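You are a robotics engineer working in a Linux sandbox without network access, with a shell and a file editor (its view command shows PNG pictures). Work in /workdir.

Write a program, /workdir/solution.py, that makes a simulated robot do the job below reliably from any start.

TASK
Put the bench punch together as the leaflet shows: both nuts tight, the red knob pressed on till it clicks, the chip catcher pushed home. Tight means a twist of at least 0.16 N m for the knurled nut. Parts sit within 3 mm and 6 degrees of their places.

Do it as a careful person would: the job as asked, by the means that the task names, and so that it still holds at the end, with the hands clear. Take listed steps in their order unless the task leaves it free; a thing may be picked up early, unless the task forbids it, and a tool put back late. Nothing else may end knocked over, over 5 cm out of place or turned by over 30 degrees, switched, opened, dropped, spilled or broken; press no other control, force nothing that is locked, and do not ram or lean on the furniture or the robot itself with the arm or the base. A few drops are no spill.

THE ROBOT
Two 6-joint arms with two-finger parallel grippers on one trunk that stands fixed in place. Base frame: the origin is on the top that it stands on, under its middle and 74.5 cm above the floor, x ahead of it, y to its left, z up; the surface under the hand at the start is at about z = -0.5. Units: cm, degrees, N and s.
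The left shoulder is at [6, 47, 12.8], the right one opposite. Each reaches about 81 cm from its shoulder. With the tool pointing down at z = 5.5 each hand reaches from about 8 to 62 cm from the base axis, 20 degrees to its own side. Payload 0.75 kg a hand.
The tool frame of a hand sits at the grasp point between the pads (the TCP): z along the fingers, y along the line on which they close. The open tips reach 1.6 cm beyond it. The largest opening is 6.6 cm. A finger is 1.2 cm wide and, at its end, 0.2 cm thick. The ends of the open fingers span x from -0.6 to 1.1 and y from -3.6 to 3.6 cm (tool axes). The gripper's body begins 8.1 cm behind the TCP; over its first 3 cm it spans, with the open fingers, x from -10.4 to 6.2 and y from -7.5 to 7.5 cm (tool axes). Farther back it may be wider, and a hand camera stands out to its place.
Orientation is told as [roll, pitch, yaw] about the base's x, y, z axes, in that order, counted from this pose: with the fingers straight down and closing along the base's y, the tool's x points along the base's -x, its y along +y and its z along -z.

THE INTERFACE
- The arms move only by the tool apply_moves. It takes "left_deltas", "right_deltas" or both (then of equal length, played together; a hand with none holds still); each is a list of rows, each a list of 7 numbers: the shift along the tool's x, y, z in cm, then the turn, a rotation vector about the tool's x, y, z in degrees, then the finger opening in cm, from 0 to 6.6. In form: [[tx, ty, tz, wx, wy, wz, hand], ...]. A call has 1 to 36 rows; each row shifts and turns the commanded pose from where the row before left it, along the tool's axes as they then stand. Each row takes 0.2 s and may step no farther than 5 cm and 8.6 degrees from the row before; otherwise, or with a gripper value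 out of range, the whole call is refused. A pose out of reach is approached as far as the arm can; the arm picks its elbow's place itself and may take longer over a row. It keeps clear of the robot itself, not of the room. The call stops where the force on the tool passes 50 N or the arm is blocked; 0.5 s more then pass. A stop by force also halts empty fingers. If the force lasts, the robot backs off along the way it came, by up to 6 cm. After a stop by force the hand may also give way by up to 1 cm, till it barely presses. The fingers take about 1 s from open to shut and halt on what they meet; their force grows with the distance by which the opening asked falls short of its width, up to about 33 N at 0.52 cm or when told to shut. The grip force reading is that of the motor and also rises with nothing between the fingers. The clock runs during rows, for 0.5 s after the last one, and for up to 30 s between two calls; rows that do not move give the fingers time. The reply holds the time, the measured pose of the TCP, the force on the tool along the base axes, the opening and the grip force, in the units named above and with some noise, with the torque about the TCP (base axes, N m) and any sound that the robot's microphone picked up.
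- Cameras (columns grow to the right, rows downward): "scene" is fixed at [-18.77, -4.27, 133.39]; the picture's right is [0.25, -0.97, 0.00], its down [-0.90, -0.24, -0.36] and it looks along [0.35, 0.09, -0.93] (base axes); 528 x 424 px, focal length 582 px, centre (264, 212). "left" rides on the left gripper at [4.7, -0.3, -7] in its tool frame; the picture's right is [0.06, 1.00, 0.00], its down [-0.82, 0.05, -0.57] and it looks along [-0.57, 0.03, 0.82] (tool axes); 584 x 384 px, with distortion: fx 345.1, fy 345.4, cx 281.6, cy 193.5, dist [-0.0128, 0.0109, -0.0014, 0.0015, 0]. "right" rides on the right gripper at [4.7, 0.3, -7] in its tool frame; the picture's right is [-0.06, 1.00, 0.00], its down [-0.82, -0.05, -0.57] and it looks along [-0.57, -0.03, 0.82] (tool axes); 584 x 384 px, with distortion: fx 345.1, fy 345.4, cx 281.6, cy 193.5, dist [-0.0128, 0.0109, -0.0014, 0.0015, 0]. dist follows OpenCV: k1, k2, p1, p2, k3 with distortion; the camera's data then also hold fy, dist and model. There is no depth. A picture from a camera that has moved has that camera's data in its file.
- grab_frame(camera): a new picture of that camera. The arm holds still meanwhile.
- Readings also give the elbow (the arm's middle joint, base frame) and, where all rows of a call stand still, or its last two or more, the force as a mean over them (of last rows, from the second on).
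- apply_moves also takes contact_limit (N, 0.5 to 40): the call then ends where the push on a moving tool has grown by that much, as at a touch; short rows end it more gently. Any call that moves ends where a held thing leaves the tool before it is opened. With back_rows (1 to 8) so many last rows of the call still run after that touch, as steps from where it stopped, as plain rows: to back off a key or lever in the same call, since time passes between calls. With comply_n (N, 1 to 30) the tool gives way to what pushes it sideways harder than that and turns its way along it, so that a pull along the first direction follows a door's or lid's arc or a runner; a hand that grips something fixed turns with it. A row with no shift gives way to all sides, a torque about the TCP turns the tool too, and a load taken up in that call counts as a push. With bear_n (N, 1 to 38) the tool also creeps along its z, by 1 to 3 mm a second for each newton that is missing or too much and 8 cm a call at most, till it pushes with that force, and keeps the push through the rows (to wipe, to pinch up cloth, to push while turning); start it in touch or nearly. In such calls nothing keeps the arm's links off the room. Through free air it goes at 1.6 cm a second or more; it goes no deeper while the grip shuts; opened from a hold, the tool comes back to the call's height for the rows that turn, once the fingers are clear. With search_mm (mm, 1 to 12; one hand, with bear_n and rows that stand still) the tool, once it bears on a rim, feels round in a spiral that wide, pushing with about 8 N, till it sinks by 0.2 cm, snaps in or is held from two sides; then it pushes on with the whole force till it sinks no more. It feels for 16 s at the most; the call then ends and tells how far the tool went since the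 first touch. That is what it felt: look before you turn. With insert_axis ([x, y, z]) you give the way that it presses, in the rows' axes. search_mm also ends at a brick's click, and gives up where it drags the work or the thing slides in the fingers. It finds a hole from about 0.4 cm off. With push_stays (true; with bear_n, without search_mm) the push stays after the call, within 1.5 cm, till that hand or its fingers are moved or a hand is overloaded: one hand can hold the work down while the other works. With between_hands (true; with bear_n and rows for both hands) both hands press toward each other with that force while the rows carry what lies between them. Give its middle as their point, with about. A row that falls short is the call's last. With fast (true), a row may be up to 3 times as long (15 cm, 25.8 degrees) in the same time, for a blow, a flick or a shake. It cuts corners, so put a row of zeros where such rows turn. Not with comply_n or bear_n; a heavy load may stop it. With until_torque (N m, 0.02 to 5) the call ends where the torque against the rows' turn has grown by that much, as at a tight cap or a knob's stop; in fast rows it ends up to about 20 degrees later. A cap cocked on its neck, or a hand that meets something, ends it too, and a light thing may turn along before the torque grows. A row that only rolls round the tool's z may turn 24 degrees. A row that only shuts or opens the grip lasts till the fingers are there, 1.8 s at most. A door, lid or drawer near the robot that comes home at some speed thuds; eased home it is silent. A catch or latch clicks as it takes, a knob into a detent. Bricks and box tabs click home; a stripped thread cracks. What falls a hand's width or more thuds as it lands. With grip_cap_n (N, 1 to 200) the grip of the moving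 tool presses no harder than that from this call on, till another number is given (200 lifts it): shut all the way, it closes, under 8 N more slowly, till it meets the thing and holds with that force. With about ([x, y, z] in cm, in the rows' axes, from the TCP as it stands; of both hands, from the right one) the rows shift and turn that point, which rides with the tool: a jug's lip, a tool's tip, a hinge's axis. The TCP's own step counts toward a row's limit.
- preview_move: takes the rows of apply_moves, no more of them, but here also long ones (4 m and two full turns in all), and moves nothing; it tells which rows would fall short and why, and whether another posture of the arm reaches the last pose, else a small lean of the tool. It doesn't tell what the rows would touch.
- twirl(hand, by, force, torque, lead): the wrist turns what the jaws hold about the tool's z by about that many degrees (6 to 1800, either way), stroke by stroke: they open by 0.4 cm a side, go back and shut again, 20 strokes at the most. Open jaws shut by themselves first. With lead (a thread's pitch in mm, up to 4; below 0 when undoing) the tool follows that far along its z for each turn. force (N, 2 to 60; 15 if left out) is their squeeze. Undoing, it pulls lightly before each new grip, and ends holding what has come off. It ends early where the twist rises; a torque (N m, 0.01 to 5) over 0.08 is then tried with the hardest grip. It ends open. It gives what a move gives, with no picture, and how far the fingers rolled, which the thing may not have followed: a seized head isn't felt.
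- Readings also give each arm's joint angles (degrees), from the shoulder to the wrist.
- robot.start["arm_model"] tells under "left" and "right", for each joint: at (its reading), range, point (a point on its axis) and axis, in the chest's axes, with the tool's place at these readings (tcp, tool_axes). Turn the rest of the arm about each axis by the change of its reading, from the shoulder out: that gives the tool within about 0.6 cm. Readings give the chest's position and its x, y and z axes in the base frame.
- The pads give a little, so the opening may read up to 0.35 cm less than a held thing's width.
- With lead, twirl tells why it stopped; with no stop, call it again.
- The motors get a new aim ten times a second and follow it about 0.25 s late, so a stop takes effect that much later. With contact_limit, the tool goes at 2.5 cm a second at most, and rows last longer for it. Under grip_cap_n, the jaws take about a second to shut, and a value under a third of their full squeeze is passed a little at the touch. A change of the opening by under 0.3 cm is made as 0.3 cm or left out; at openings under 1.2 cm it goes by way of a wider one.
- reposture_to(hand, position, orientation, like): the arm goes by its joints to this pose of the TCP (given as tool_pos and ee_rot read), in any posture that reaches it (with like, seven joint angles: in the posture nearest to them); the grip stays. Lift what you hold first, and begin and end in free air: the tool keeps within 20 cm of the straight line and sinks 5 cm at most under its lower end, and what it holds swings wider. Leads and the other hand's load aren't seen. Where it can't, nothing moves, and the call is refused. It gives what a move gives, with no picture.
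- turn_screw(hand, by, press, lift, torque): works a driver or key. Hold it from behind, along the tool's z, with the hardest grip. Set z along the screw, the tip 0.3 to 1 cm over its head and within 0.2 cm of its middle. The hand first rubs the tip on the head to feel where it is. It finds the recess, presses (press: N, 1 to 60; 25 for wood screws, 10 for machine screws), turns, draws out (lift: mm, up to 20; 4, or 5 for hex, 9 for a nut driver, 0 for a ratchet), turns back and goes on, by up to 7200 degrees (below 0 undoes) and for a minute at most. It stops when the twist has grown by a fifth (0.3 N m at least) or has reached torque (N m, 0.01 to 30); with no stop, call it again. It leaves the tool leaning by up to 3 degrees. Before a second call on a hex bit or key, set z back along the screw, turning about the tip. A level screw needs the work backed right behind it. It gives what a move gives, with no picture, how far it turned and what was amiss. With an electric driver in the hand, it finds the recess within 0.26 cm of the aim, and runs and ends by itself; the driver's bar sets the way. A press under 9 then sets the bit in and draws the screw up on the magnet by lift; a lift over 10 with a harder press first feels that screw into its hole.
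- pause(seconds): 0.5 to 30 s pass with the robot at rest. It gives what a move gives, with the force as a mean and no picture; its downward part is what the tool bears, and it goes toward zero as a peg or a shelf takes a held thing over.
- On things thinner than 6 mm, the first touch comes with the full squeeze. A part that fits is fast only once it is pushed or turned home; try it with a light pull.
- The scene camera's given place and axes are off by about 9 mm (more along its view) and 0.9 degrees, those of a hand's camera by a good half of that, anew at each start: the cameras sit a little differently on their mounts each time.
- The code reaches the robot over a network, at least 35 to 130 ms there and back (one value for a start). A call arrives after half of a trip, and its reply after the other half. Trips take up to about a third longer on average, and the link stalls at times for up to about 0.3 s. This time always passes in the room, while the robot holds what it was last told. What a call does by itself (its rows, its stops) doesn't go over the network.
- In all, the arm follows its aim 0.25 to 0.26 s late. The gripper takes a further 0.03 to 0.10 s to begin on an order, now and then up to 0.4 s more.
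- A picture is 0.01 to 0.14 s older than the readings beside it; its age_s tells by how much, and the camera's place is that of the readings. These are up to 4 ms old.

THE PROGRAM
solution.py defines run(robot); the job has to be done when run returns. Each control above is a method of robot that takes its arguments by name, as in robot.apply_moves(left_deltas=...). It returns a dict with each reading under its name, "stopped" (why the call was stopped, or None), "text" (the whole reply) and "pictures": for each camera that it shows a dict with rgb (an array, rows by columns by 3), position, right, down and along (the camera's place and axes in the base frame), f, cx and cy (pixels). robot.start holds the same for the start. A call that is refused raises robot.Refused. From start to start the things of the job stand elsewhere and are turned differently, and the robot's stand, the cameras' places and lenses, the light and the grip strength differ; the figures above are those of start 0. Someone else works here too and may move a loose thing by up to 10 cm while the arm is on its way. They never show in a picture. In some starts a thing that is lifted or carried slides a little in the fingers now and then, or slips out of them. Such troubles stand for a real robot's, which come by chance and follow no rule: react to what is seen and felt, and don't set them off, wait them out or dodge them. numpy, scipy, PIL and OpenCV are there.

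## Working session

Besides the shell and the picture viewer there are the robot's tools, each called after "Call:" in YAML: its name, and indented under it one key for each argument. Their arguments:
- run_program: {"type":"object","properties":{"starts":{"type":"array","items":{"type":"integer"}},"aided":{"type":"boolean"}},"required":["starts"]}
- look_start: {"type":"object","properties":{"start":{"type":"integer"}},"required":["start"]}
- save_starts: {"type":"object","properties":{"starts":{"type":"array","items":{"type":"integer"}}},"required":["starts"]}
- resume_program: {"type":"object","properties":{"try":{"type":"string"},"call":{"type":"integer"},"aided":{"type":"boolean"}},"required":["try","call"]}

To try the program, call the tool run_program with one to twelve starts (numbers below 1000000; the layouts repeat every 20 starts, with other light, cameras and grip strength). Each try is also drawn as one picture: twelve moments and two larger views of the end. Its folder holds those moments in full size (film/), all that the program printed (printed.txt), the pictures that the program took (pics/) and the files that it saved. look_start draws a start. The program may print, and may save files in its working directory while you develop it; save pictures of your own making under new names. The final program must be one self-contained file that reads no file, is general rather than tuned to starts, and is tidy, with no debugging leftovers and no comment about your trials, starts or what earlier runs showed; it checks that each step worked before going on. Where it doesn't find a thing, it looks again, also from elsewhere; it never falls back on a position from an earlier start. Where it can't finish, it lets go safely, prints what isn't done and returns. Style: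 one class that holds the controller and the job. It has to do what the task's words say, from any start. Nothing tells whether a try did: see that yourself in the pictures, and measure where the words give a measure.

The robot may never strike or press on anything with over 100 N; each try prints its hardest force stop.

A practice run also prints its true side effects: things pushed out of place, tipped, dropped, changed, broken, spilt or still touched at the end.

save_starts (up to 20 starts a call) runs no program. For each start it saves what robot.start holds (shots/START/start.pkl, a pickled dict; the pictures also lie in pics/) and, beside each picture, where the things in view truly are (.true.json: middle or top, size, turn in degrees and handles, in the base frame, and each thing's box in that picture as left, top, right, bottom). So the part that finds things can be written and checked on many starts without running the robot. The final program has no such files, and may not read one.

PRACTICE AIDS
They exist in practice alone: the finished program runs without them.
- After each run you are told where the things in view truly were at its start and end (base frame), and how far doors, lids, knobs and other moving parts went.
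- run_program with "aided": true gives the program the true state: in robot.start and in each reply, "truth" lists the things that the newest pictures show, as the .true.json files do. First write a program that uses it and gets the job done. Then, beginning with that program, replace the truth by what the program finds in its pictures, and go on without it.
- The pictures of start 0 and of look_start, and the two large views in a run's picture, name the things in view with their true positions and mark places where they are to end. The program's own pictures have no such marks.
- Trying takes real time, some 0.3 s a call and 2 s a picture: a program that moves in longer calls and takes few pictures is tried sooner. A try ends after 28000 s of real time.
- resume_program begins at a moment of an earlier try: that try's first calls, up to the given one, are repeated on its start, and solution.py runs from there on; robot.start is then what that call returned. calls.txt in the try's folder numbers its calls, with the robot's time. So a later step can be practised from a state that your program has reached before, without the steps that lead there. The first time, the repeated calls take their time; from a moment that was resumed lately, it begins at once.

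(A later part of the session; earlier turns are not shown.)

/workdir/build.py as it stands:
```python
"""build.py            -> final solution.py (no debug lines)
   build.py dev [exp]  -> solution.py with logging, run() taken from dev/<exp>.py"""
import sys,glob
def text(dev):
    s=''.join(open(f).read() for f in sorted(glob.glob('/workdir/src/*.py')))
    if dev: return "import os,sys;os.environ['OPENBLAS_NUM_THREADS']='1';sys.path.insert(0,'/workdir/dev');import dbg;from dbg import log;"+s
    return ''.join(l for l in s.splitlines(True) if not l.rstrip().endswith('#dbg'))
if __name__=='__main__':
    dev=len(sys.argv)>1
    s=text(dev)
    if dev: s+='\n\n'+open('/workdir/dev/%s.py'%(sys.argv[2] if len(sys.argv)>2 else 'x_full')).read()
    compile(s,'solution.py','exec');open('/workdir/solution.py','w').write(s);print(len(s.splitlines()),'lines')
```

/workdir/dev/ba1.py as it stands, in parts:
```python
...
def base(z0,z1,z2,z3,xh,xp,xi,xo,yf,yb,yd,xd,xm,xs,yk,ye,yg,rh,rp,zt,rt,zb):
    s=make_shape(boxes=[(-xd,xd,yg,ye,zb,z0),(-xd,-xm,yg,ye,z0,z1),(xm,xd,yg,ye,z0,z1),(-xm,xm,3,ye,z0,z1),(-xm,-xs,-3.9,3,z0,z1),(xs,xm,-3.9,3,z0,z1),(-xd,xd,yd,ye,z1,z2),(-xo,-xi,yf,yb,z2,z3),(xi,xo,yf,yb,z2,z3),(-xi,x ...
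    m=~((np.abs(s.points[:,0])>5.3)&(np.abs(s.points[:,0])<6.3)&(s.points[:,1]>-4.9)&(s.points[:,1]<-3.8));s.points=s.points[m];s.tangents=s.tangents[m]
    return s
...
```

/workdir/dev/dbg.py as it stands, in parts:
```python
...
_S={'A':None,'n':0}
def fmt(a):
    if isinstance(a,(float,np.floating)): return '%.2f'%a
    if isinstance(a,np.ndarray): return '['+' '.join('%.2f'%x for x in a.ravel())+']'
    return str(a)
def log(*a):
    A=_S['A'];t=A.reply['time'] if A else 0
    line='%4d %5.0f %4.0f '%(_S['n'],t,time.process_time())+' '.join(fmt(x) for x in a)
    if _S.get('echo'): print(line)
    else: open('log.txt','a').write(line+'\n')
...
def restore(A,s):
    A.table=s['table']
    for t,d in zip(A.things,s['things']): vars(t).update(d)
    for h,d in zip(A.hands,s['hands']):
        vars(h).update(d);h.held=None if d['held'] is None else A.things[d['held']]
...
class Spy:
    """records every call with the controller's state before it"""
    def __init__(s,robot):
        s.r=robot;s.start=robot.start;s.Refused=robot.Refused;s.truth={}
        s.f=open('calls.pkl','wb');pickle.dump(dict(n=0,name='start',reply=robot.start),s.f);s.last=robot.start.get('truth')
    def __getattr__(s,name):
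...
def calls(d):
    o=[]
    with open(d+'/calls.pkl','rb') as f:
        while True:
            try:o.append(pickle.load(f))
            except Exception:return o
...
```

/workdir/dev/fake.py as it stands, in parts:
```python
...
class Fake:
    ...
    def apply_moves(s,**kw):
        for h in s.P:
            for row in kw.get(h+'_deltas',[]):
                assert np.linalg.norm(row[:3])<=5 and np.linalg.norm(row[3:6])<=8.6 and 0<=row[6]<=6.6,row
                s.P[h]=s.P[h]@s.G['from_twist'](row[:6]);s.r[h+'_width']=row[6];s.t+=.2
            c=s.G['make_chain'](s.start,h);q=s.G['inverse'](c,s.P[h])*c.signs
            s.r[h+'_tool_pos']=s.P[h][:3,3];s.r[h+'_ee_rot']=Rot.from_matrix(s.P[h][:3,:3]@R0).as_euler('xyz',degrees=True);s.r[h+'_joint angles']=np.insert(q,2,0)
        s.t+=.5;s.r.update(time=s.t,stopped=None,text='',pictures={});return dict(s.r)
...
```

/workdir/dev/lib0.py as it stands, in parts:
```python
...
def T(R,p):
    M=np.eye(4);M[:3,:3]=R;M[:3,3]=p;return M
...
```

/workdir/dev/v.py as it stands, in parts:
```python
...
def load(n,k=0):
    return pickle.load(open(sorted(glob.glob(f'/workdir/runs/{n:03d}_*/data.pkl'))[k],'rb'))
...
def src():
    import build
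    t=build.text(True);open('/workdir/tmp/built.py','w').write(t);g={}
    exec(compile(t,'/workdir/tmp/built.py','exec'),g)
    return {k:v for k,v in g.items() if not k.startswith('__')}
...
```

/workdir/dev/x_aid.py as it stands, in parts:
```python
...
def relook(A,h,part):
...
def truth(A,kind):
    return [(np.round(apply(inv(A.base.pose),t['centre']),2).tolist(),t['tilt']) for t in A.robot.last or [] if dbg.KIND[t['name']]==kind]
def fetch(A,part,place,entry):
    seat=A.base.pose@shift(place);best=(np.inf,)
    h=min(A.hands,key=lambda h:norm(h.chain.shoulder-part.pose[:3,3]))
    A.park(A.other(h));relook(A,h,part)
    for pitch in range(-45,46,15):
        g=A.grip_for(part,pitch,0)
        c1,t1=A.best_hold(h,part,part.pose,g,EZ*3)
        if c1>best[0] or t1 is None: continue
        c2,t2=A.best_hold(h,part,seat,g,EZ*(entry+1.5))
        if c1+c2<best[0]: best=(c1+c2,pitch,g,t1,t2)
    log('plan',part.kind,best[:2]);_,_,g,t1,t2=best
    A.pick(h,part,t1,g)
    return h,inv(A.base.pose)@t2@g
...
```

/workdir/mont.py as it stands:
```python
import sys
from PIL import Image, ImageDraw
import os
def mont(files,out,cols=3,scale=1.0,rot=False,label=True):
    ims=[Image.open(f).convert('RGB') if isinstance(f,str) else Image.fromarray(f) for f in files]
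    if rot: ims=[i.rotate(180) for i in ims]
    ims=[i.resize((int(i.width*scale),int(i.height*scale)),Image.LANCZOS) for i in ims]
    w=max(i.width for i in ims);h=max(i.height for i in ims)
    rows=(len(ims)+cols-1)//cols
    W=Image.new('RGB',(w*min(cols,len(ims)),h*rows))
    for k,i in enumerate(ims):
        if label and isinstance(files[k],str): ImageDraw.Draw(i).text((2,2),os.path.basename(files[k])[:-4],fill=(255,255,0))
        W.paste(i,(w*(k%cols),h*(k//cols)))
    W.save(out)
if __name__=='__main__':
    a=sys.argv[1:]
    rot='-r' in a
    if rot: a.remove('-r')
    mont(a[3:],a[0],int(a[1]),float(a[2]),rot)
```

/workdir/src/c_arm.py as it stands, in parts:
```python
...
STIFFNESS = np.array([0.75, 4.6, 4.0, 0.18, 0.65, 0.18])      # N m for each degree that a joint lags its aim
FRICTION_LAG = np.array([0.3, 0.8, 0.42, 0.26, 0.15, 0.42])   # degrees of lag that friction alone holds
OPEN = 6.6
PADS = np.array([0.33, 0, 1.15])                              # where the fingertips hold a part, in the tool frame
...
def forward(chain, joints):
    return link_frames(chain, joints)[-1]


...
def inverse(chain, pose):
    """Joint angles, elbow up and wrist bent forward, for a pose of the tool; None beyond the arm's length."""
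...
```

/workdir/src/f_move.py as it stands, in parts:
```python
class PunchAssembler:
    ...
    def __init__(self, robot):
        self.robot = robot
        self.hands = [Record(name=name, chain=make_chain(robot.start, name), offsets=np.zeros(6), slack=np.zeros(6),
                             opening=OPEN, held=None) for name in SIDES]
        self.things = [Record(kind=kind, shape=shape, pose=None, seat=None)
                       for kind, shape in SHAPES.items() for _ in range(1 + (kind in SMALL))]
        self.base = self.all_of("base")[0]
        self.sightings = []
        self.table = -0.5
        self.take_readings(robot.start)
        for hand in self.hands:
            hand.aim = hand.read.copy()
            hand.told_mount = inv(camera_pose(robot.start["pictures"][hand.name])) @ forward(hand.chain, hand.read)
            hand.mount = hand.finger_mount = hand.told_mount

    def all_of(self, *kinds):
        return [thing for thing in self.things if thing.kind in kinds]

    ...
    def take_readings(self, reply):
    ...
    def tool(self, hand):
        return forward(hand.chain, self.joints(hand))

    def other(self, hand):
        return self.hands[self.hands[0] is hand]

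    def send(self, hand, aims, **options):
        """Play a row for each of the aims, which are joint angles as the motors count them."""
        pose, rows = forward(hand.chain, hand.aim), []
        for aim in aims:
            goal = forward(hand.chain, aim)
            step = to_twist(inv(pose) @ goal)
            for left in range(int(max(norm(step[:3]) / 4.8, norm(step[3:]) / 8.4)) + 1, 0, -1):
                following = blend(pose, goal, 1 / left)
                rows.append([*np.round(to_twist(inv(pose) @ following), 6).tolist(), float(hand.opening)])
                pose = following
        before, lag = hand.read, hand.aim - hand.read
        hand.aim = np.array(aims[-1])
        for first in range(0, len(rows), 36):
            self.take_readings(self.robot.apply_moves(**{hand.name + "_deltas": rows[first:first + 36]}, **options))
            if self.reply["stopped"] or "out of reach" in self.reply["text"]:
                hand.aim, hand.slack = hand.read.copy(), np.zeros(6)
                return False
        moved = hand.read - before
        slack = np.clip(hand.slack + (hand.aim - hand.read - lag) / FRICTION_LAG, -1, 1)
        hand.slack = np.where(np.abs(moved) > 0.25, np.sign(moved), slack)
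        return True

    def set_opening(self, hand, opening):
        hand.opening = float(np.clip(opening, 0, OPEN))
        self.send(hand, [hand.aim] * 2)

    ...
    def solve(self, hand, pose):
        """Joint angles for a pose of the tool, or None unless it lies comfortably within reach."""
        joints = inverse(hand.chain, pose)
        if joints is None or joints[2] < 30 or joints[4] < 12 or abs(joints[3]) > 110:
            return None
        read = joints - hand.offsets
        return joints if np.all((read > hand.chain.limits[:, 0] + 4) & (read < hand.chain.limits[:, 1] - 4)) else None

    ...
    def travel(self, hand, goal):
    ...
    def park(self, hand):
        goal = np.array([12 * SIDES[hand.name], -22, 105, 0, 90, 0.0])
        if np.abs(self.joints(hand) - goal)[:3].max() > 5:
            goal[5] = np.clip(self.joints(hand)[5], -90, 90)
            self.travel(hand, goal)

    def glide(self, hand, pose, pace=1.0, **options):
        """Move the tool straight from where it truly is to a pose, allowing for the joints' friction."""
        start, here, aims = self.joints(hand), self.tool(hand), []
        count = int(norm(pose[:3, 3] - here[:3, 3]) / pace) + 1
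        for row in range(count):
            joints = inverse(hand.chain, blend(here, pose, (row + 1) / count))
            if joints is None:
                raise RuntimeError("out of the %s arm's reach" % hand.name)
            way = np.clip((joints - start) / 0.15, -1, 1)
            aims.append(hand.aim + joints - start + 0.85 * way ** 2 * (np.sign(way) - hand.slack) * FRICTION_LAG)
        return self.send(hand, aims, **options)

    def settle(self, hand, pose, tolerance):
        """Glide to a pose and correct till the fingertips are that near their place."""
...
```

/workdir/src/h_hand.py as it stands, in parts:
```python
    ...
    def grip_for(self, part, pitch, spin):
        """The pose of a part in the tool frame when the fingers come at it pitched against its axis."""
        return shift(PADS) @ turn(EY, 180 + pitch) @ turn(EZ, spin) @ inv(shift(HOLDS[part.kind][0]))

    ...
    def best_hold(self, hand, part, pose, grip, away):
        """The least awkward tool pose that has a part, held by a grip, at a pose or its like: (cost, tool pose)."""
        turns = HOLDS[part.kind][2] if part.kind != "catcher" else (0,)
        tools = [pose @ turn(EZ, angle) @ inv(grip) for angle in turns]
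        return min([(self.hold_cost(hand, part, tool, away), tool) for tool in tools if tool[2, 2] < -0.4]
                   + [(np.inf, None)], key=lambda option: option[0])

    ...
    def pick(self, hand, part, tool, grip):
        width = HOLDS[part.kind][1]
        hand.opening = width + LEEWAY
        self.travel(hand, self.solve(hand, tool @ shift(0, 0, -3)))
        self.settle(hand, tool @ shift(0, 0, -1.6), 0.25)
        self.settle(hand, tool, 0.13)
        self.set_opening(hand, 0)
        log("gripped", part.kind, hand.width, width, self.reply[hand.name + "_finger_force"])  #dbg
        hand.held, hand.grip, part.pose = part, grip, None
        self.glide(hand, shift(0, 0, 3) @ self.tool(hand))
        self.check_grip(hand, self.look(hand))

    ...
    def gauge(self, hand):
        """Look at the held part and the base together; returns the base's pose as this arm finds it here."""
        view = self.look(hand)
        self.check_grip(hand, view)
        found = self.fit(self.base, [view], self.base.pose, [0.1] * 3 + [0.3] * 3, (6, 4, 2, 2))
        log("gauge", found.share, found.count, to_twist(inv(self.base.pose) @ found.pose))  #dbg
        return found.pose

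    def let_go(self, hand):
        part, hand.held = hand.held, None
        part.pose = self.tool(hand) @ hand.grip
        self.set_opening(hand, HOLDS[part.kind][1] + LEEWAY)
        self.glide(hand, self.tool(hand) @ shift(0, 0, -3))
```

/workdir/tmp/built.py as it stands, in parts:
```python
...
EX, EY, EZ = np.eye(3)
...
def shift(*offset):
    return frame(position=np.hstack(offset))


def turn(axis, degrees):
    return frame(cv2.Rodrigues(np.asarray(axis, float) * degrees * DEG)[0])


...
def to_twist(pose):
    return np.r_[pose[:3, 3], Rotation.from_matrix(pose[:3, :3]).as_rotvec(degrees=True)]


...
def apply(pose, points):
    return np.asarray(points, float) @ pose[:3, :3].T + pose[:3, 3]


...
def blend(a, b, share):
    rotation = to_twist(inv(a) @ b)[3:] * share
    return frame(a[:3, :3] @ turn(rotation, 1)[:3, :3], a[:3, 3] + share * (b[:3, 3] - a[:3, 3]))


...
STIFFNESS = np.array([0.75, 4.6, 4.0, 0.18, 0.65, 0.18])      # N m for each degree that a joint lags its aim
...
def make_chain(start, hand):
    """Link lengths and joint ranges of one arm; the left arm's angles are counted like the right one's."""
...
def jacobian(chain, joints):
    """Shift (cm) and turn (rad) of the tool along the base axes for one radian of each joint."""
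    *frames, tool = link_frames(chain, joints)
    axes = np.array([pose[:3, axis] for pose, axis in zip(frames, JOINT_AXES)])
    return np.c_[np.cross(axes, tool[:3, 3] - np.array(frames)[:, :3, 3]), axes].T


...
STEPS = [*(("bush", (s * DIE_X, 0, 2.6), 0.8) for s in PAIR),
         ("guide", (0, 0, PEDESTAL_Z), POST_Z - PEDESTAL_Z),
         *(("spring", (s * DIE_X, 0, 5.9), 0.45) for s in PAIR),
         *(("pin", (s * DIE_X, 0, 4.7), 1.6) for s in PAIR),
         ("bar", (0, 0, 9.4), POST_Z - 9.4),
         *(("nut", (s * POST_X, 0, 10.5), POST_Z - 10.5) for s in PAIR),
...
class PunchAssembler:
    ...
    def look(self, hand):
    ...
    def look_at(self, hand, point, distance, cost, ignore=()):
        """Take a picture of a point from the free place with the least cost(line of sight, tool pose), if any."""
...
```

View /workdir/start0/pics/000_scene.png

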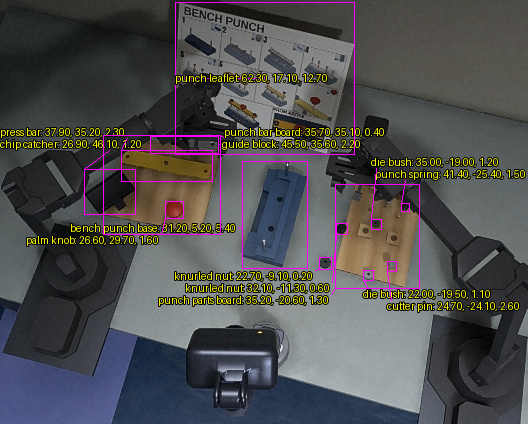

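```bash
cd /workdir && ls runs/009_start15/pics | grep png | tr '\n' ' '; cd runs/009_start15/pics; python3 /workdir/mont.py -r /workdir/tmp/a.png 4 0.62 $(ls *_left.png *_right.png | sort | awk 'NR%5==3' | head -20); cd /workdir; grep -n -E "PLACED|gripped|>>|Error|FAILED" runs/009_start0/log.txt | cut -c1-220
```

```text
000_left.png 000_right.png 000_scene.png 004_left.png 006_left.png 009_left.png 011_left.png 014_left.png 016_left.png 021_right.png 023_right.png 026_right.png 028_right.png 031_right.png 033_right.png 036_right.png 038_right.png 051_right.png 055_right.png 061_right.png 066_right.png 072_right.png 077_right.png 080_right.png 083_right.png 086_right.png 088_right.png 097_right.png 100_right.png 105_right.png 111_right.png 116_right.png 122_right.png 127_right.png 129_right.png 132_right.png 136_left.png 138_left.png 145_left.png 149_left.png 154_left.png 161_left.png 164_left.png 168_right.png 170_right.png 177_right.png 179_right.png 185_right.png 190_right.png 192_right.png 195_right.png 197_right.png 200_right.png 206_right.png 208_right.png 214_right.png 219_right.png 224_right.png 230_right.png 235_right.png 237_right.png 240_right.png 242_right.png 245_right.png 251_right.png 254_right.png 261_right.png 266_right.png 271_right.png 273_right.png 277_right.png 279_right.png 281_right.png 292_right.png 294_right.png 301_right.png 307_right.png 309_right.png 312_right.png 315_left.png 317_left.png 325_left.png 327_left.png 332_left.png 335_left.png 339_left.png 33:  36    90    5 gripped bush 2.01 2.18 32.60
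86:  71   125    6 PLACED bush [([-3.77, -0.23, 3.48], 0), ([-4.6, 23.85, 1.78], 4)]
93:  81   141    7 gripped bush 2.08 2.18 33.00
236: 165   209    8 PLACED bush [([-3.77, -0.23, 3.48], 0), ([4.23, -0.12, 3.48], 0)]
245: 178   239    8 gripped guide 3.56 3.58 32.80
267: 198   263    9 PLACED guide [([0.23, -0.08, 5.58], 0)]
275: 210   287   10 gripped spring 1.58 1.64 33.40
328: 244   317   10 PLACED spring [([-3.87, -0.24, 7.28], 0), ([-13.01, 13.62, 1.28], 0)]
334: 253   333   11 gripped spring 1.58 1.64 32.70
446: 317   385   12 FAILED
451: 322   390   12 PLACED spring [([-3.68, -0.13, 7.28], 0), ([0.83, -7.86, 0.88], 90)]
462: 336   415   13 gripped pin 1.55 1.69 33.10
481: 353   436   14 PLACED pin [([-3.67, -0.23, 7.18], 0)]
491:ValueError: not enough values to unpack (expected 5, got 1)
```

View /workdir/tmp/a.png

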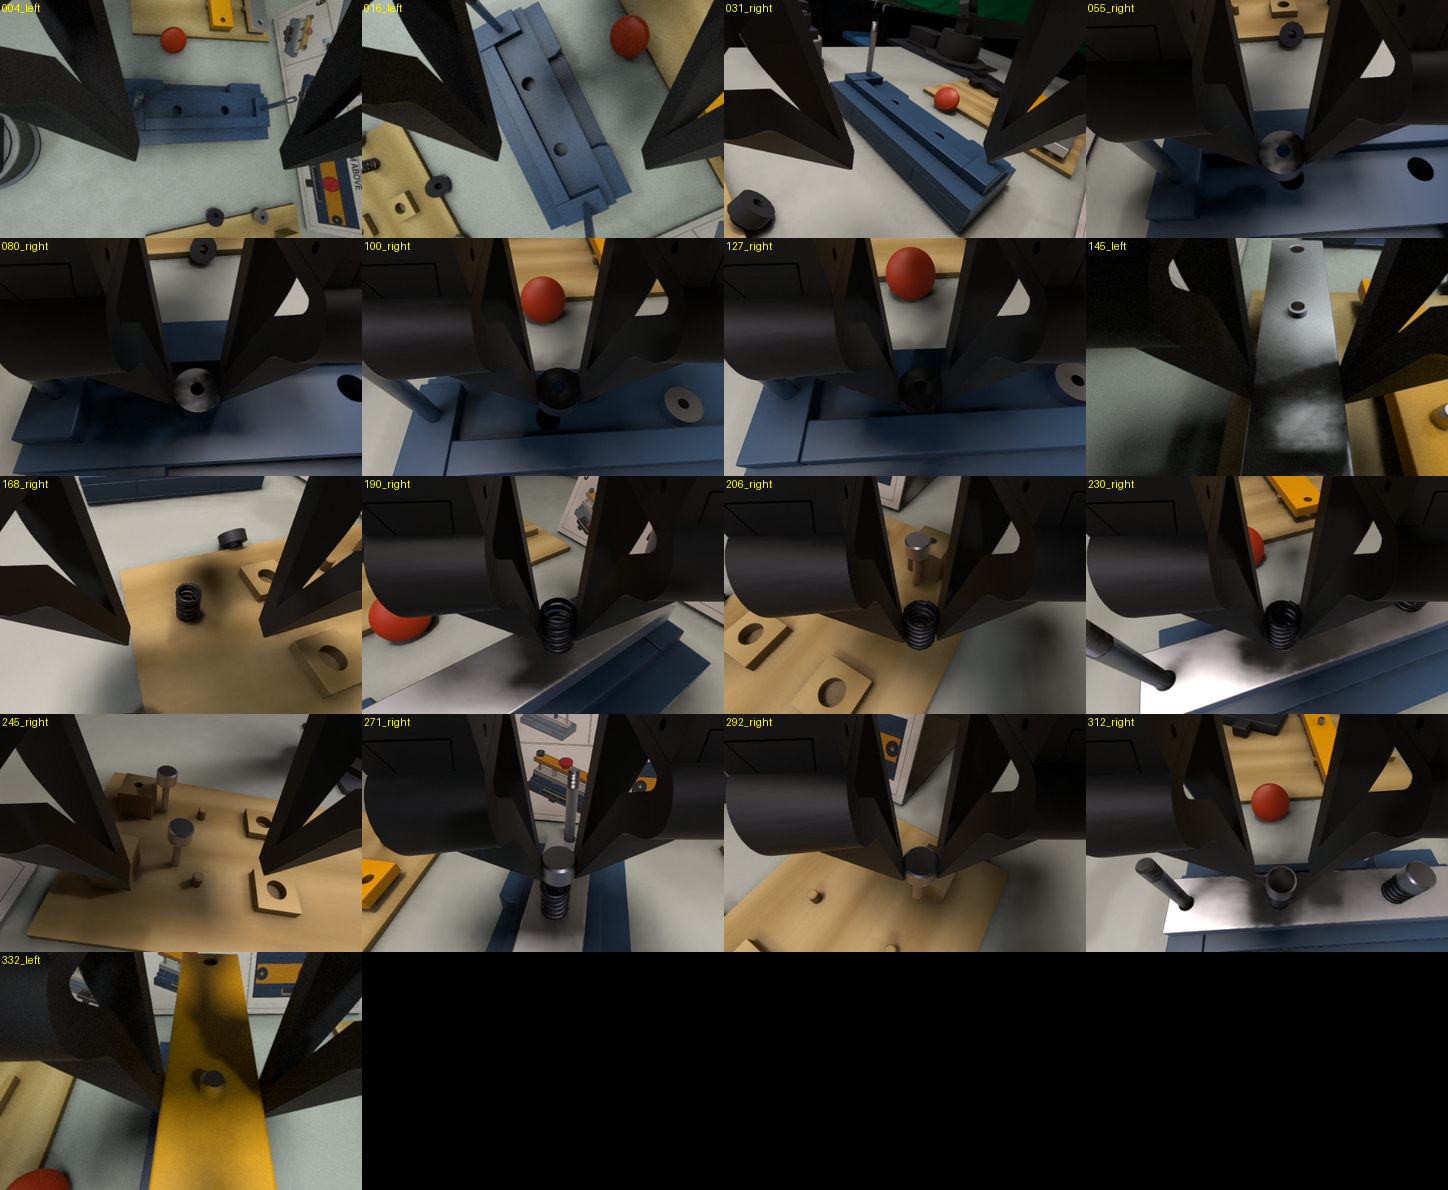

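```bash
cd /workdir && python3 - <<'E'
import re
s=open('src/f_move.py').read()
s=s.replace('''offsets=np.zeros(6), slack=np.zeros(6),
                             opening=OPEN, held=None)''','''offsets=np.zeros(6), play=np.zeros(6),
                             sag=np.zeros(6), opening=OPEN, held=None)''')
a=s.index('    def send(');b=s.index('    def set_opening')
s=s[:a]+'''    def send(self, hand, aims, touching=False, **options):
        """Play a row for each of the aims, which are joint angles as the motors count them.

        A joint lags its aim by its play within the friction, which follows from the aims, and by its sag under
        weight, which is learned from every move in free air.
        """
        pose, rows = forward(hand.chain, hand.aim), []
        for aim in aims:
            goal = forward(hand.chain, aim)
            step = to_twist(inv(pose) @ goal)
            for left in range(int(max(norm(step[:3]) / 4.8, norm(step[3:]) / 8.4)) + 1, 0, -1):
                following = blend(pose, goal, 1 / left)
                rows.append([*np.round(to_twist(inv(pose) @ following), 6).tolist(), float(hand.opening)])
                pose = following
            hand.play, hand.aim = np.clip(hand.play + aim - hand.aim, -FRICTION_LAG, FRICTION_LAG), np.array(aim)
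        for first in range(0, len(rows), 36):
            self.take_readings(self.robot.apply_moves(**{hand.name + "_deltas": rows[first:first + 36]}, **options))
            if self.reply["stopped"] or "out of reach" in self.reply["text"]:
                hand.aim, hand.play = hand.read.copy(), np.clip(-hand.sag, -FRICTION_LAG, FRICTION_LAG)
                return False
        if not touching:
            hand.sag = hand.aim - hand.read - hand.play
        return True

'''+s[b:]
a=s.index('    def glide(')
s=s[:a]+'''    def follow(self, hand, path, **options):
        """Take the joints through true angles, allowing for their sag and friction."""
        aims, play, last = [], hand.play, self.joints(hand)
        for joints in path:
            way = np.clip((joints - last) / 0.12, -1, 1)
            play = play + way ** 2 * (np.sign(way) * FRICTION_LAG - play)
            last = np.where(np.abs(way) == 1, joints, last)
            aims.append(joints - hand.offsets + hand.sag + play)
        return self.send(hand, aims + aims[-1:], **options)

    def reach(self, hand, pose):
        joints = inverse(hand.chain, pose)
        if joints is None:
            raise RuntimeError("out of the %s arm's reach" % hand.name)
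        return joints

    def glide(self, hand, pose, pace=1.0, **options):
        """Move the tool straight from where it truly is to a pose, by pace cm a row."""
        here = self.tool(hand)
        count = int(norm(pose[:3, 3] - here[:3, 3]) / pace) + 1
        return self.follow(hand, [self.reach(hand, blend(here, pose, (row + 1) / count)) for row in range(count)], **options)

    def sneak(self, hand, pose, away):
        """Come to a pose exactly: from a little way off, with every joint turning one way only, in ever shorter steps."""
        goal = self.reach(hand, pose)
        way = goal - self.reach(hand, shift(away) @ pose)
        way = np.where(way < 0, -1, 1) * np.maximum(np.abs(way), RUN_UP)
        self.follow(hand, np.linspace(self.joints(hand), goal - 1.3 * way, 4)[1:])
        for share in (0.75, 0.3, 0):
            start = self.joints(hand)
            rest = goal - share * way - start
            ahead = rest * way <= 0
            lag = np.where(ahead, hand.play, np.sign(way) * FRICTION_LAG) + hand.sag - hand.offsets
            aims = list(np.linspace(start, start + rest * ~ahead, 6)[1:] + lag)
            self.send(hand, aims + aims[-1:])
            log("    sneak", apply(self.tool(hand) - pose, PADS), (self.joints(hand) - goal + share * way) * np.sign(way))  #dbg
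'''
open('src/f_move.py','w').write(s)
s=open('src/c_arm.py').read()
s=s.replace('''FRICTION_LAG = np.array([0.3, 0.8, 0.42, 0.26, 0.15, 0.42])   # degrees of lag that friction alone holds
''','''FRICTION_LAG = np.array([0.27, 0.75, 0.4, 0.1, 0.1, 0.22])    # degrees of lag that friction alone holds
RUN_UP = np.array([0.25, 0.4, 0.4, 0.4, 0.4, 0.7])            # degrees that each joint turns to be sure of its lag
''')
open('src/c_arm.py','w').write(s)
s=open('src/h_hand.py').read()
s=s.replace('''        self.settle(hand, tool @ shift(0, 0, -1.6), 0.25)
        self.settle(hand, tool, 0.13)
''','''        self.sneak(hand, tool, -1.5 * tool[:3, 2])
''').replace('''return shift(PADS) @ turn(EY, 180 + pitch)''','''return shift(PADS * [part.kind != "nut", 1, 1]) @ turn(EY, 180 + pitch)''')
open('src/h_hand.py','w').write(s)
E
cat >> dev/dbg.py <<'E'
def resume(robot,cls,run,n):
    """controller as it stood after call n of an earlier run"""
    C=calls('/workdir/runs/'+run);now=robot.start
    first=C[0].get('first') or C[0]['reply']
    spy=Spy(robot,first);spy.start=first;A=cls(spy)
    c=([c for c in C if c['n']==n+1] or C[-1:])[0];restore(A,pickle.loads(c['state']))
    A.take_readings([c for c in C if c['n']<=n and 'left_tool_pos' in c['reply']][-1]['reply']);_S['A']=A;_S['n']=n
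    return A
E
python3 - <<'E'
s=open('/workdir/dev/dbg.py').read()
s=s.replace("def __init__(s,robot):","def __init__(s,robot,first=None):").replace("dict(n=0,name='start',reply=robot.start)","dict(n=0,name='start',reply=robot.start,first=first)")
open('/workdir/dev/dbg.py','w').write(s)
x=open('/workdir/dev/x_aid.py').read()
head=x[:x.index('def fetch')]
open('/workdir/dev/x_res.py','w').write(head+'''
def fetch(A,part,place,entry,pitches=range(-45,46,15),away=None):
    seat=A.base.pose@shift(place);best=(np.inf,)
    h=min(A.hands,key=lambda h:norm(h.chain.shoulder-part.pose[:3,3]))
    A.park(A.other(h));relook(A,h,part)
    for pitch in pitches:
      for spin in ((90,270) if part.kind=='catcher' else (0,)):
        g=A.grip_for(part,pitch,spin)
        c1,t1=A.best_hold(h,part,part.pose,g,EZ*3)
        if c1>best[0] or t1 is None: continue
        c2,t2=A.best_hold(h,part,seat,g,EZ*(entry+1.5) if away is None else away)
        log('opt',pitch,spin,c1,c2)
        if c1+c2<best[0]: best=(c1+c2,pitch,g,t1,t2)
    log('plan',part.kind,best[:2]);_,_,g,t1,t2=best
    A.pick(h,part,t1,g)
    return h,inv(A.base.pose)@t2@g
def run(robot):
    k=int(os.getcwd().split('start')[-1].split('_')[0])
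    A=dbg.resume(robot,PunchAssembler,'009_start%d'%k,{15:302,27:324,7:402}[k])
    for h in A.hands: h.play=np.clip(h.aim-h.read,-FRICTION_LAG,FRICTION_LAG);h.sag=h.aim-h.read-h.play
    def now(): return inv(A.base.pose@seat)@A.tool(h)@h.grip
    def rep(t): log('   ',t,to_twist(now()),np.array(A.reply[h.name+'_wrist_force']),h.aim-h.read)
    def see(): A.look(h);log('truth',[(kk,truth(A,kk)) for kk in ('base','bar',part.kind)])
    goal=lambda z,y=0:A.base.pose@seat@shift(0,y,z)@inv(h.grip)
    for kind,place,entry in STEPS[8:9]+STEPS[10:]:
      try:
        part=min([t for t in A.all_of(kind) if t.seat is None],key=lambda t:t.tilt)
        if kind=='nut':
            h,seat=fetch(A,part,place,entry,[0])
            A.travel(h,A.solve(h,goal(entry+1.8)));A.gauge(h)
            for i in range(4): A.sneak(h,goal(entry+.15),EZ);rep('sneaked')
            see();A.glide(h,goal(entry-.7),.08,touching=True);rep('down');see()
            for i in range(4):
                A.take_readings(A.robot.twirl(hand=h.name,by=360 if i==0 else 1800,lead=1.25,torque=.3));rep('twirled');see()
                if A.reply['stopped']: break
            h.aim=h.read.copy();h.opening=h.width;A.send(h,[h.aim]*2);rep('still');A.let_go(h);see()
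        if kind=='knob':
            h,seat=fetch(A,part,place,entry)
            A.travel(h,A.solve(h,goal(entry+1.8)));A.gauge(h)
            for i in range(3): A.sneak(h,goal(entry+.2),EZ);rep('sneaked')
            see();A.glide(h,goal(entry-.7),.08,touching=True);rep('down');see()
            for f in (8,16,24,32):
                A.send(h,[h.aim]*4,touching=True,bear_n=f);rep('bear %d'%f);see()
                if 'click' in A.reply['text']: break
            h.aim=h.read.copy();A.let_go(h);see()
        if kind=='catcher':
            h,seat=fetch(A,part,place,entry,away=-A.base.pose[:3,1]*entry)
            A.travel(h,A.solve(h,goal(2.5,-8.5)));A.gauge(h)
            A.sneak(h,goal(.1,-6.8),EZ);rep('sneaked');see()
            for y in (-5.5,-4,-2,-1,0,.7,1.4):
                A.glide(h,goal(.05,y),.25,touching=True);rep(y);see()
            A.let_go(h);see()
        part.seat=seat
      except Exception: log(traceback.format_exc());print('EXC')
    for h in A.hands: A.park(h)
    for h in A.hands:
        h.opening=OPEN
        for d in (1,-1): A.look_at(h,apply(A.base.pose,[0,0,6]),24,lambda s,p:3*abs(s[2]+.4)-3*d*s@A.base.pose[:3,1],A.things)
        A.park(h)
''')
E
python3 build.py dev x_res; python3 - <<'E'
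import json
for k in (7,15):
    print([(t['name'][:12],t['centre'],t['tilt']) for t in json.load(open(f'/workdir/shots/{k}/pics/000_scene.true.json'))['things'] if t['name'] in('knurled nut','palm knob','chip catcher')])
E
tail -3 runs/009_start27/calls.txt | cut -c1-200
```

```text
991 lines
[('chip catcher', [20.5, 38.1, 1.1], 0), ('knurled nut', [25.3, -14.6, 0.9], 0), ('knurled nut', [36.7, -14.1, 0.9], 0), ('palm knob', [21.9, 20.5, 1.5], 0)]
[('chip catcher', [23.9, 34.1, 1.1], 0), ('knurled nut', [29.6, -13.9, 0.5], 52), ('knurled nut', [18.1, -27.1, 0.4], 42), ('palm knob', [25.2, 15.6, 1.1], 52)]
322 443.5 s apply_moves
323 444.7 s apply_moves
324 444.7 s grab_frame
```

Call:
resume_program:
  try: "009_start27"
  call: 324
  aided: true

```text
start 27: the program ran to its end; ended at 585 s after 62 calls; force stops 0; side effects: none; picture: runs/010_start27/film.png
truly, at the start (base frame, cm): bench punch base middle [29.4, 2.9, 5.3], turned -177.0 degrees; chip catcher middle [20.5, 38.1, 1.1], turned -122.0 degrees; guide block middle [41.4, 30.7, 2.1], turned -89.0 degrees; press bar middle [33.8, 30.6, 2.2], turned -89.0 degrees; die bush middle [23.8, -26.4, 1.0], turned 137.0 degrees; punch spring middle [21.1, -18.5, 1.4], turned -30.0 degrees; cutter pin middle [36.1, -19.6, 2.5], turned 167.0 degrees; die bush middle [34.9, -24.9, 1.0], turned 172.0 degrees; punch spring middle [36.9, -28.7, 1.4], turned 153.0 degrees; cutter pin middle [42.5, -26.5, 2.5], turned 79.0 degrees; knurled nut middle [25.3, -14.6, 0.9], turned -120.0 degrees; knurled nut middle [36.7, -14.1, 0.9], turned 77.0 degrees; palm knob middle [21.9, 20.5, 1.5], turned 65.0 degrees; punch parts board middle [34.5, -21.7, 1.2], turned -88.0 degrees; punch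 bar board middle [31.6, 30.6, 0.3], turned -89.0 degrees; punch leaflet middle [58.9, 9.8, 12.6], turned -85.0 degrees
truly, at the end (base frame, cm): bench punch base middle [30.4, 3.3, 5.3], turned -178.0 degrees; chip catcher middle [20.5, 38.1, 1.1], turned -122.0 degrees; guide block middle [30.4, 3.3, 4.9], turned 2.0 degrees; press bar middle [30.3, 3.4, 9.9], turned 2.0 degrees; punch spring middle [34.3, 3.5, 6.6], turned -28.0 degrees; cutter pin middle [34.4, 3.5, 6.5], turned 47.0 degrees; punch spring middle [26.4, 3.0, 6.6], turned -179.0 degrees; cutter pin middle [26.4, 3.2, 6.5], turned 168.0 degrees; knurled nut middle [36.6, -14.1, 0.9], turned 77.0 degrees; palm knob middle [30.3, 3.4, 11.4], turned 61.0 degrees; punch bar board middle [31.6, 30.6, 0.3], turned -89.0 degrees; punch parts board middle [34.4, -21.7, 1.2], turned -88.0 degrees
EXC
EXC
```

```bash
cd /workdir; cut -c1-330 runs/010_start27/log.txt | grep -v "^  File\|^    [a-zA-Z_~^]"; ls runs/010_start27/pics | grep png | tr '\n' ' '
```

```text
 329   459    1 relook nut 0.67 0.88 227.61 [-0.05 0.02 0.06 0.18 0.76 0.00]
 329   459    1 opt 0 0 0.00 inf
 329   459    1 plan nut (inf,)
 329   459    1 Traceback (most recent call last):
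           ~~~~~^^^^^^^^^^^^^^^^^^^^^^^^
                                   ^^^^^^^^^^^
ValueError: not enough values to unpack (expected 5, got 1)

 334   474    1 relook knob 0.67 0.86 188.00 [-0.14 0.12 -0.06 0.10 -0.24 0.00]
 334   474    2 opt -45 0 1.27 1.31
 334   474    2 opt -30 0 0.57 0.61
 334   474    2 opt -15 0 0.14 0.18
 334   474    2 opt 0 0 0.00 0.00
 334   474    2 plan knob (np.float64(0.00049692159997089), 0)
 337   483    2     sneak [-0.15 -0.11 1.11] [-0.08 0.09 -0.09 0.14 -0.11 -0.20]
 338   485    2     sneak [-0.08 -0.05 0.47] [0.00 -0.15 0.14 -0.07 0.17 -0.06]
 339   486    2     sneak [-0.03 0.03 -0.01] [0.08 0.02 0.00 -0.18 -0.09 -0.28]
 340   488    2 gripped knob 4.21 4.36 33.00
 342   490    2 in hand knob 0.91 70.00 [-0.03 0.06 -0.09 0.22 -1.69 0.00]
 344   495    3 in hand knob 0.97 72.89 [0.03 0.02 -0.05 1.00 1.24 0.01]
 344   495    3 gauge 0.80 154.30 [-0.04 -0.09 0.04 -0.09 0.08 -0.01]
 346   498    3     sneak [-0.04 -0.05 0.75] [0.22 0.33 -0.18 0.06 -0.12 -0.15]
 347   500    3     sneak [-0.05 -0.07 0.49] [0.08 0.23 -0.61 -0.11 -0.55 0.08]
 348   502    3     sneak [-0.01 0.06 -0.45] [0.03 0.04 0.78 -0.03 0.70 0.10]
 348   502    3     sneaked [-0.06 0.02 0.71 -0.02 0.13 0.12] [0.70 -1.70 0.80] [0.20 -0.01 0.31 -0.19 -0.18 -0.10]
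 350   505    3     sneak [-0.21 -0.22 1.05] [0.01 -0.09 -0.07 -0.07 0.18 -0.03]
 351   506    3     sneak [0.00 -0.03 0.34] [0.12 0.39 -0.58 -0.04 -0.54 -0.35]
 352   508    3     sneak [0.01 -0.02 -0.10] [0.06 0.34 -0.38 -0.16 -0.34 -0.02]
 352   508    3     sneaked [0.01 -0.01 1.06 -0.12 0.32 0.06] [0.40 -1.50 2.60] [0.28 0.01 1.12 -0.09 -0.77 -0.15]
 354   511    3     sneak [-0.22 -0.20 1.14] [-0.03 -0.12 -0.19 0.03 0.02 0.01]
 355   513    3     sneak [-0.08 0.05 0.05] [-0.01 0.03 0.57 0.19 0.39 0.17]
 356   515    3     sneak [-0.07 0.07 0.04] [-0.06 -0.12 0.12 0.07 -0.12 -0.06]
 356   515    3     sneaked [-0.10 -0.02 1.20 0.08 0.12 -0.13] [-2.70 3.30 0.40] [0.37 0.33 0.07 -0.33 -0.09 -0.11]
 357   515    3 truth [('base', [([0.22, -0.02, 5.94], 0)]), ('bar', [([0.32, -0.03, 10.54], 0)]), ('knob', [([0.42, -0.04, 13.04], 1)])]
 358   518    3     down [0.11 -0.01 0.37 -0.32 0.11 0.14] [0.00 -3.60 5.30] [0.22 0.02 0.80 -0.15 -0.60 -0.15]
 359   518    3 truth [('base', [([0.22, -0.02, 5.94], 0)]), ('bar', [([0.33, 0.07, 10.54], 0)]), ('knob', [([0.23, 0.18, 12.14], 0)])]
 360   520    3     bear 8 [0.11 -0.01 0.36 -0.31 -0.09 0.16] [1.90 -5.80 11.50] [0.23 0.18 0.50 -0.18 -0.27 -0.12]
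 361   520    3 truth [('base', [([0.22, -0.02, 5.94], 0)]), ('bar', [([0.23, 0.08, 10.54], 0)]), ('knob', [([0.23, 0.18, 12.14], 0)])]
 362   521    3     bear 16 [0.14 -0.01 0.34 -0.39 -0.79 0.12] [-0.90 -0.10 16.70] [0.22 0.79 -0.54 -0.17 0.88 -0.15]
 363   521    3 truth [('base', [([0.22, -0.02, 5.94], 0)]), ('bar', [([0.23, 0.08, 10.54], 0)]), ('knob', [([0.23, 0.18, 12.14], 0)])]
 364   523    3     bear 24 [0.18 -0.01 0.32 -0.48 -1.60 0.09] [-1.90 2.40 25.90] [0.22 1.42 -1.63 -0.17 2.16 -0.16]
 365   523    3 truth [('base', [([0.22, -0.02, 5.94], 0)]), ('bar', [([0.23, 0.08, 10.54], 0)]), ('knob', [([0.23, 0.18, 12.14], 0)])]
 366   523    3   >> apply_moves None heard: snap
 366   524    3     bear 32 [0.31 0.04 -0.08 -0.56 -2.41 0.09] [-3.00 4.20 30.40] [0.15 1.78 -3.02 -0.17 4.00 -0.21]
 367   524    3 truth [('base', [([0.22, -0.02, 5.94], 0)]), ('bar', [([0.23, 0.08, 10.54], 1)]), ('knob', [([0.23, 0.08, 12.04], 2)])]
 370   527    3 truth [('base', [([0.22, -0.02, 5.94], 0)]), ('bar', [([0.23, 0.08, 10.54], 0)]), ('knob', [([0.23, 0.08, 12.04], 0)])]
 374   536    3 relook catcher 0.51 0.58 375.34 [0.34 -0.26 -0.12 -1.63 -0.31 0.21]
 374   536    3 opt -45 90 inf 1.86
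 374   536    3 opt -45 270 2.15 inf
 374   536    3 opt -30 90 inf 0.86
 374   536    3 opt -30 270 1.02 inf
 374   536    3 opt -15 90 inf inf
 374   536    3 opt -15 270 0.29 inf
 374   536    3 opt 0 90 inf inf
 374   536    3 opt 0 270 1.93 inf
 374   536    3 opt 15 90 inf inf
 374   536    3 opt 15 270 inf 0.16
 374   536    3 opt 30 90 inf inf
 374   536    3 opt 30 270 inf 0.87
 374   536    3 opt 45 90 inf inf
 374   536    3 opt 45 270 inf 2.20
 374   536    3 plan catcher (inf,)
 374   536    3 Traceback (most recent call last):
           ~~~~~^^^^^^^^^^^^^^^^^^^^^^^^^^^^^^^^^^^^^^^^^^^^^^^^^^
                                   ^^^^^^^^^^^
ValueError: not enough values to unpack (expected 5, got 1)

361_left.png 365_right.png 367_right.png 370_left.png 372_left.png 381_left.png 383_left.png 397_left.png 399_left.png 401_left.png 403_left.png 405_left.png 407_left.png 410_left.png 412_left.png 415_left.png 419_left.png 421_left.png 425_right.png 427_right.png 
```

```bash
cd /workdir/dev && cat > fr3.py <<'E'
from v import *
import dbg
G=src();globals().update(G)
d,side,a,b=sys.argv[1],sys.argv[2],int(sys.argv[3]),int(sys.argv[4])
C=dbg.calls('/workdir/runs/'+d);first=C[0].get('first') or C[0]['reply'];ch=make_chain(first,side);i=side=='right'
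for c,nx in zip(C[1:],C[2:]):
    if not a<=c['n']<=b or c['name']!='apply_moves':continue
    h=pickle.loads(nx['state'])['hands'][i];r=c['reply']
    J=jacobian(ch,h['read']);tau=-J.T@np.r_[np.array(r[side+'_wrist_force'])/100,r[side+'_moment']]
    h0=pickle.loads(c['state'])['hands'][i]
    print(c['n'],len(c['kw'][side+'_deltas']),'daim',dbg.fmt(h['aim']-h0['aim']),'dq',dbg.fmt(h['read']-h0['read']),'lag',dbg.fmt(h['aim']-h['read']),'tau/k',dbg.fmt(tau/STIFFNESS))
E
python3 fr3.py 010_start27 left 335 358
```

```text
335 20 daim [-0.70 2.47 1.28 -0.78 -2.33 1.32] dq [12.76 -1.90 18.98 2.25 -26.55 88.39] lag [-0.56 2.25 1.63 -0.85 -2.55 1.74] tau/k [0.55 0.01 0.58 0.77 2.12 0.25]
336 4 daim [0.73 0.43 0.51 0.39 -1.45 -0.69] dq [-0.22 1.58 1.37 -0.55 -2.55 1.19] lag [0.39 1.10 0.78 0.10 -1.45 -0.14] tau/k [0.25 0.24 0.29 0.33 0.15 0.14]
337 6 daim [0.20 0.77 0.59 0.04 -1.47 -0.51] dq [0.11 0.52 0.42 0.33 -1.33 -0.05] lag [0.48 1.35 0.95 -0.19 -1.59 -0.60] tau/k [-0.23 0.12 0.14 -1.06 -0.02 -0.41]
338 6 daim [0.07 0.73 0.19 0.19 -0.74 -0.27] dq [0.20 0.62 0.73 -0.03 -1.64 -0.46] lag [0.35 1.46 0.41 0.03 -0.69 -0.41] tau/k [0.76 0.21 0.29 1.08 0.32 -0.25]
339 6 daim [0.00 0.00 0.00 0.00 0.00 0.00] dq [0.15 0.75 0.20 0.01 -0.64 0.02] lag [0.20 0.71 0.21 0.02 -0.05 -0.42] tau/k [0.22 0.22 0.30 -0.13 0.32 -0.19]
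340 2 daim [0.00 -5.20 -3.13 -0.06 6.23 0.19] dq [0.00 0.12 -0.02 0.40 -0.04 -0.76] lag [0.20 -4.60 -2.89 -0.44 6.22 0.53] tau/k [0.11 0.47 0.63 -0.22 0.58 0.15]
341 5 daim [0.00 0.00 0.00 0.00 0.00 0.00] dq [0.10 -4.28 -2.05 -0.13 5.94 0.28] lag [0.10 -0.33 -0.84 -0.31 0.28 0.25] tau/k [0.03 -0.28 -0.30 0.54 -0.05 0.30]
343 21 daim [0.00 0.00 0.00 0.00 0.00 0.00] dq [-2.83 30.92 -64.93 0.20 36.02 -0.81] lag [-0.15 0.32 -0.57 -0.42 -0.05 0.01] tau/k [-0.41 -0.25 -0.82 -0.52 -3.67 -0.35]
345 4 daim [0.71 1.73 1.02 0.19 -0.97 -0.97] dq [-0.99 -1.07 1.71 0.21 -2.57 0.53] lag [0.59 0.57 1.32 -0.09 -1.18 -0.67] tau/k [-0.10 0.10 0.79 -0.17 3.99 0.47]
346 6 daim [0.00 0.00 0.96 0.12 -0.95 -0.47] dq [0.39 0.56 0.84 0.25 -0.85 -0.38] lag [0.20 0.01 1.44 -0.22 -1.28 -0.76] tau/k [0.42 -0.02 -0.28 0.98 -1.42 -0.35]
347 6 daim [0.00 0.00 1.13 0.23 -1.10 -0.13] dq [-0.02 0.09 0.35 0.00 -0.40 -0.55] lag [0.22 -0.08 2.22 0.01 -1.98 -0.33] tau/k [-0.01 0.29 0.34 -0.53 0.73 -0.49]
348 6 daim [-0.90 -2.06 -3.83 -0.69 3.29 1.45] dq [0.02 -0.07 1.91 0.21 -1.80 -0.23] lag [-0.70 -2.07 -3.52 -0.88 3.11 1.35] tau/k [0.25 0.08 0.15 0.26 0.51 -0.57]
349 4 daim [0.90 2.11 1.53 0.26 -1.10 -0.48] dq [-0.58 -0.95 -2.81 -0.33 2.98 0.66] lag [0.78 0.99 0.81 -0.30 -0.97 0.21] tau/k [-0.43 -0.37 -0.25 -0.69 0.13 0.20]
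350 6 daim [0.10 0.27 0.85 0.25 -0.65 -0.35] dq [0.37 0.52 0.66 -0.01 -1.08 -0.00] lag [0.51 0.74 1.01 -0.04 -0.53 -0.13] tau/k [-0.35 0.34 0.28 -0.84 0.17 -0.03]
351 6 daim [0.00 0.00 1.10 0.16 -1.10 -0.56] dq [0.22 0.66 0.27 0.21 -0.10 0.00] lag [0.29 0.08 1.84 -0.09 -1.53 -0.69] tau/k [0.23 0.27 0.22 0.31 0.14 -0.42]
352 6 daim [-0.93 -2.36 -2.67 -0.56 2.25 1.33] dq [0.02 0.07 0.72 0.00 -0.75 -0.54] lag [-0.65 -2.35 -1.55 -0.66 1.47 1.18] tau/k [0.25 0.26 0.25 0.16 0.32 -0.09]
353 4 daim [0.67 1.84 1.15 0.40 -0.81 -0.90] dq [-0.37 -0.98 -1.27 -0.35 1.64 0.96] lag [0.39 0.47 0.87 0.10 -0.98 -0.68] tau/k [-0.41 -0.46 -0.30 -0.41 0.19 0.37]
354 6 daim [0.15 0.30 0.97 0.15 -0.81 -0.31] dq [0.09 0.22 0.16 0.24 -0.63 -0.46] lag [0.44 0.55 1.68 0.01 -1.16 -0.53] tau/k [0.51 0.20 0.24 0.37 0.47 -0.31]
355 6 daim [0.08 0.09 0.00 0.00 -0.16 -0.04] dq [0.14 0.33 1.54 0.34 -1.20 -0.47] lag [0.39 0.30 0.14 -0.33 -0.13 -0.10] tau/k [0.87 -0.01 -0.21 1.35 -1.06 -0.41]
356 6 daim [0.00 0.00 0.00 0.00 0.00 0.00] dq [0.02 -0.03 0.07 0.00 -0.04 0.02] lag [0.37 0.33 0.07 -0.33 -0.09 -0.11] tau/k [0.59 0.07 -0.17 1.11 -1.14 -0.02]
358 13 daim [0.00 0.00 0.00 0.00 0.00 0.00] dq [0.21 0.59 0.60 -0.39 -1.23 -0.05] lag [0.22 0.02 0.80 -0.15 -0.60 -0.15] tau/k [1.11 0.53 0.52 1.40 0.66 0.02]
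```

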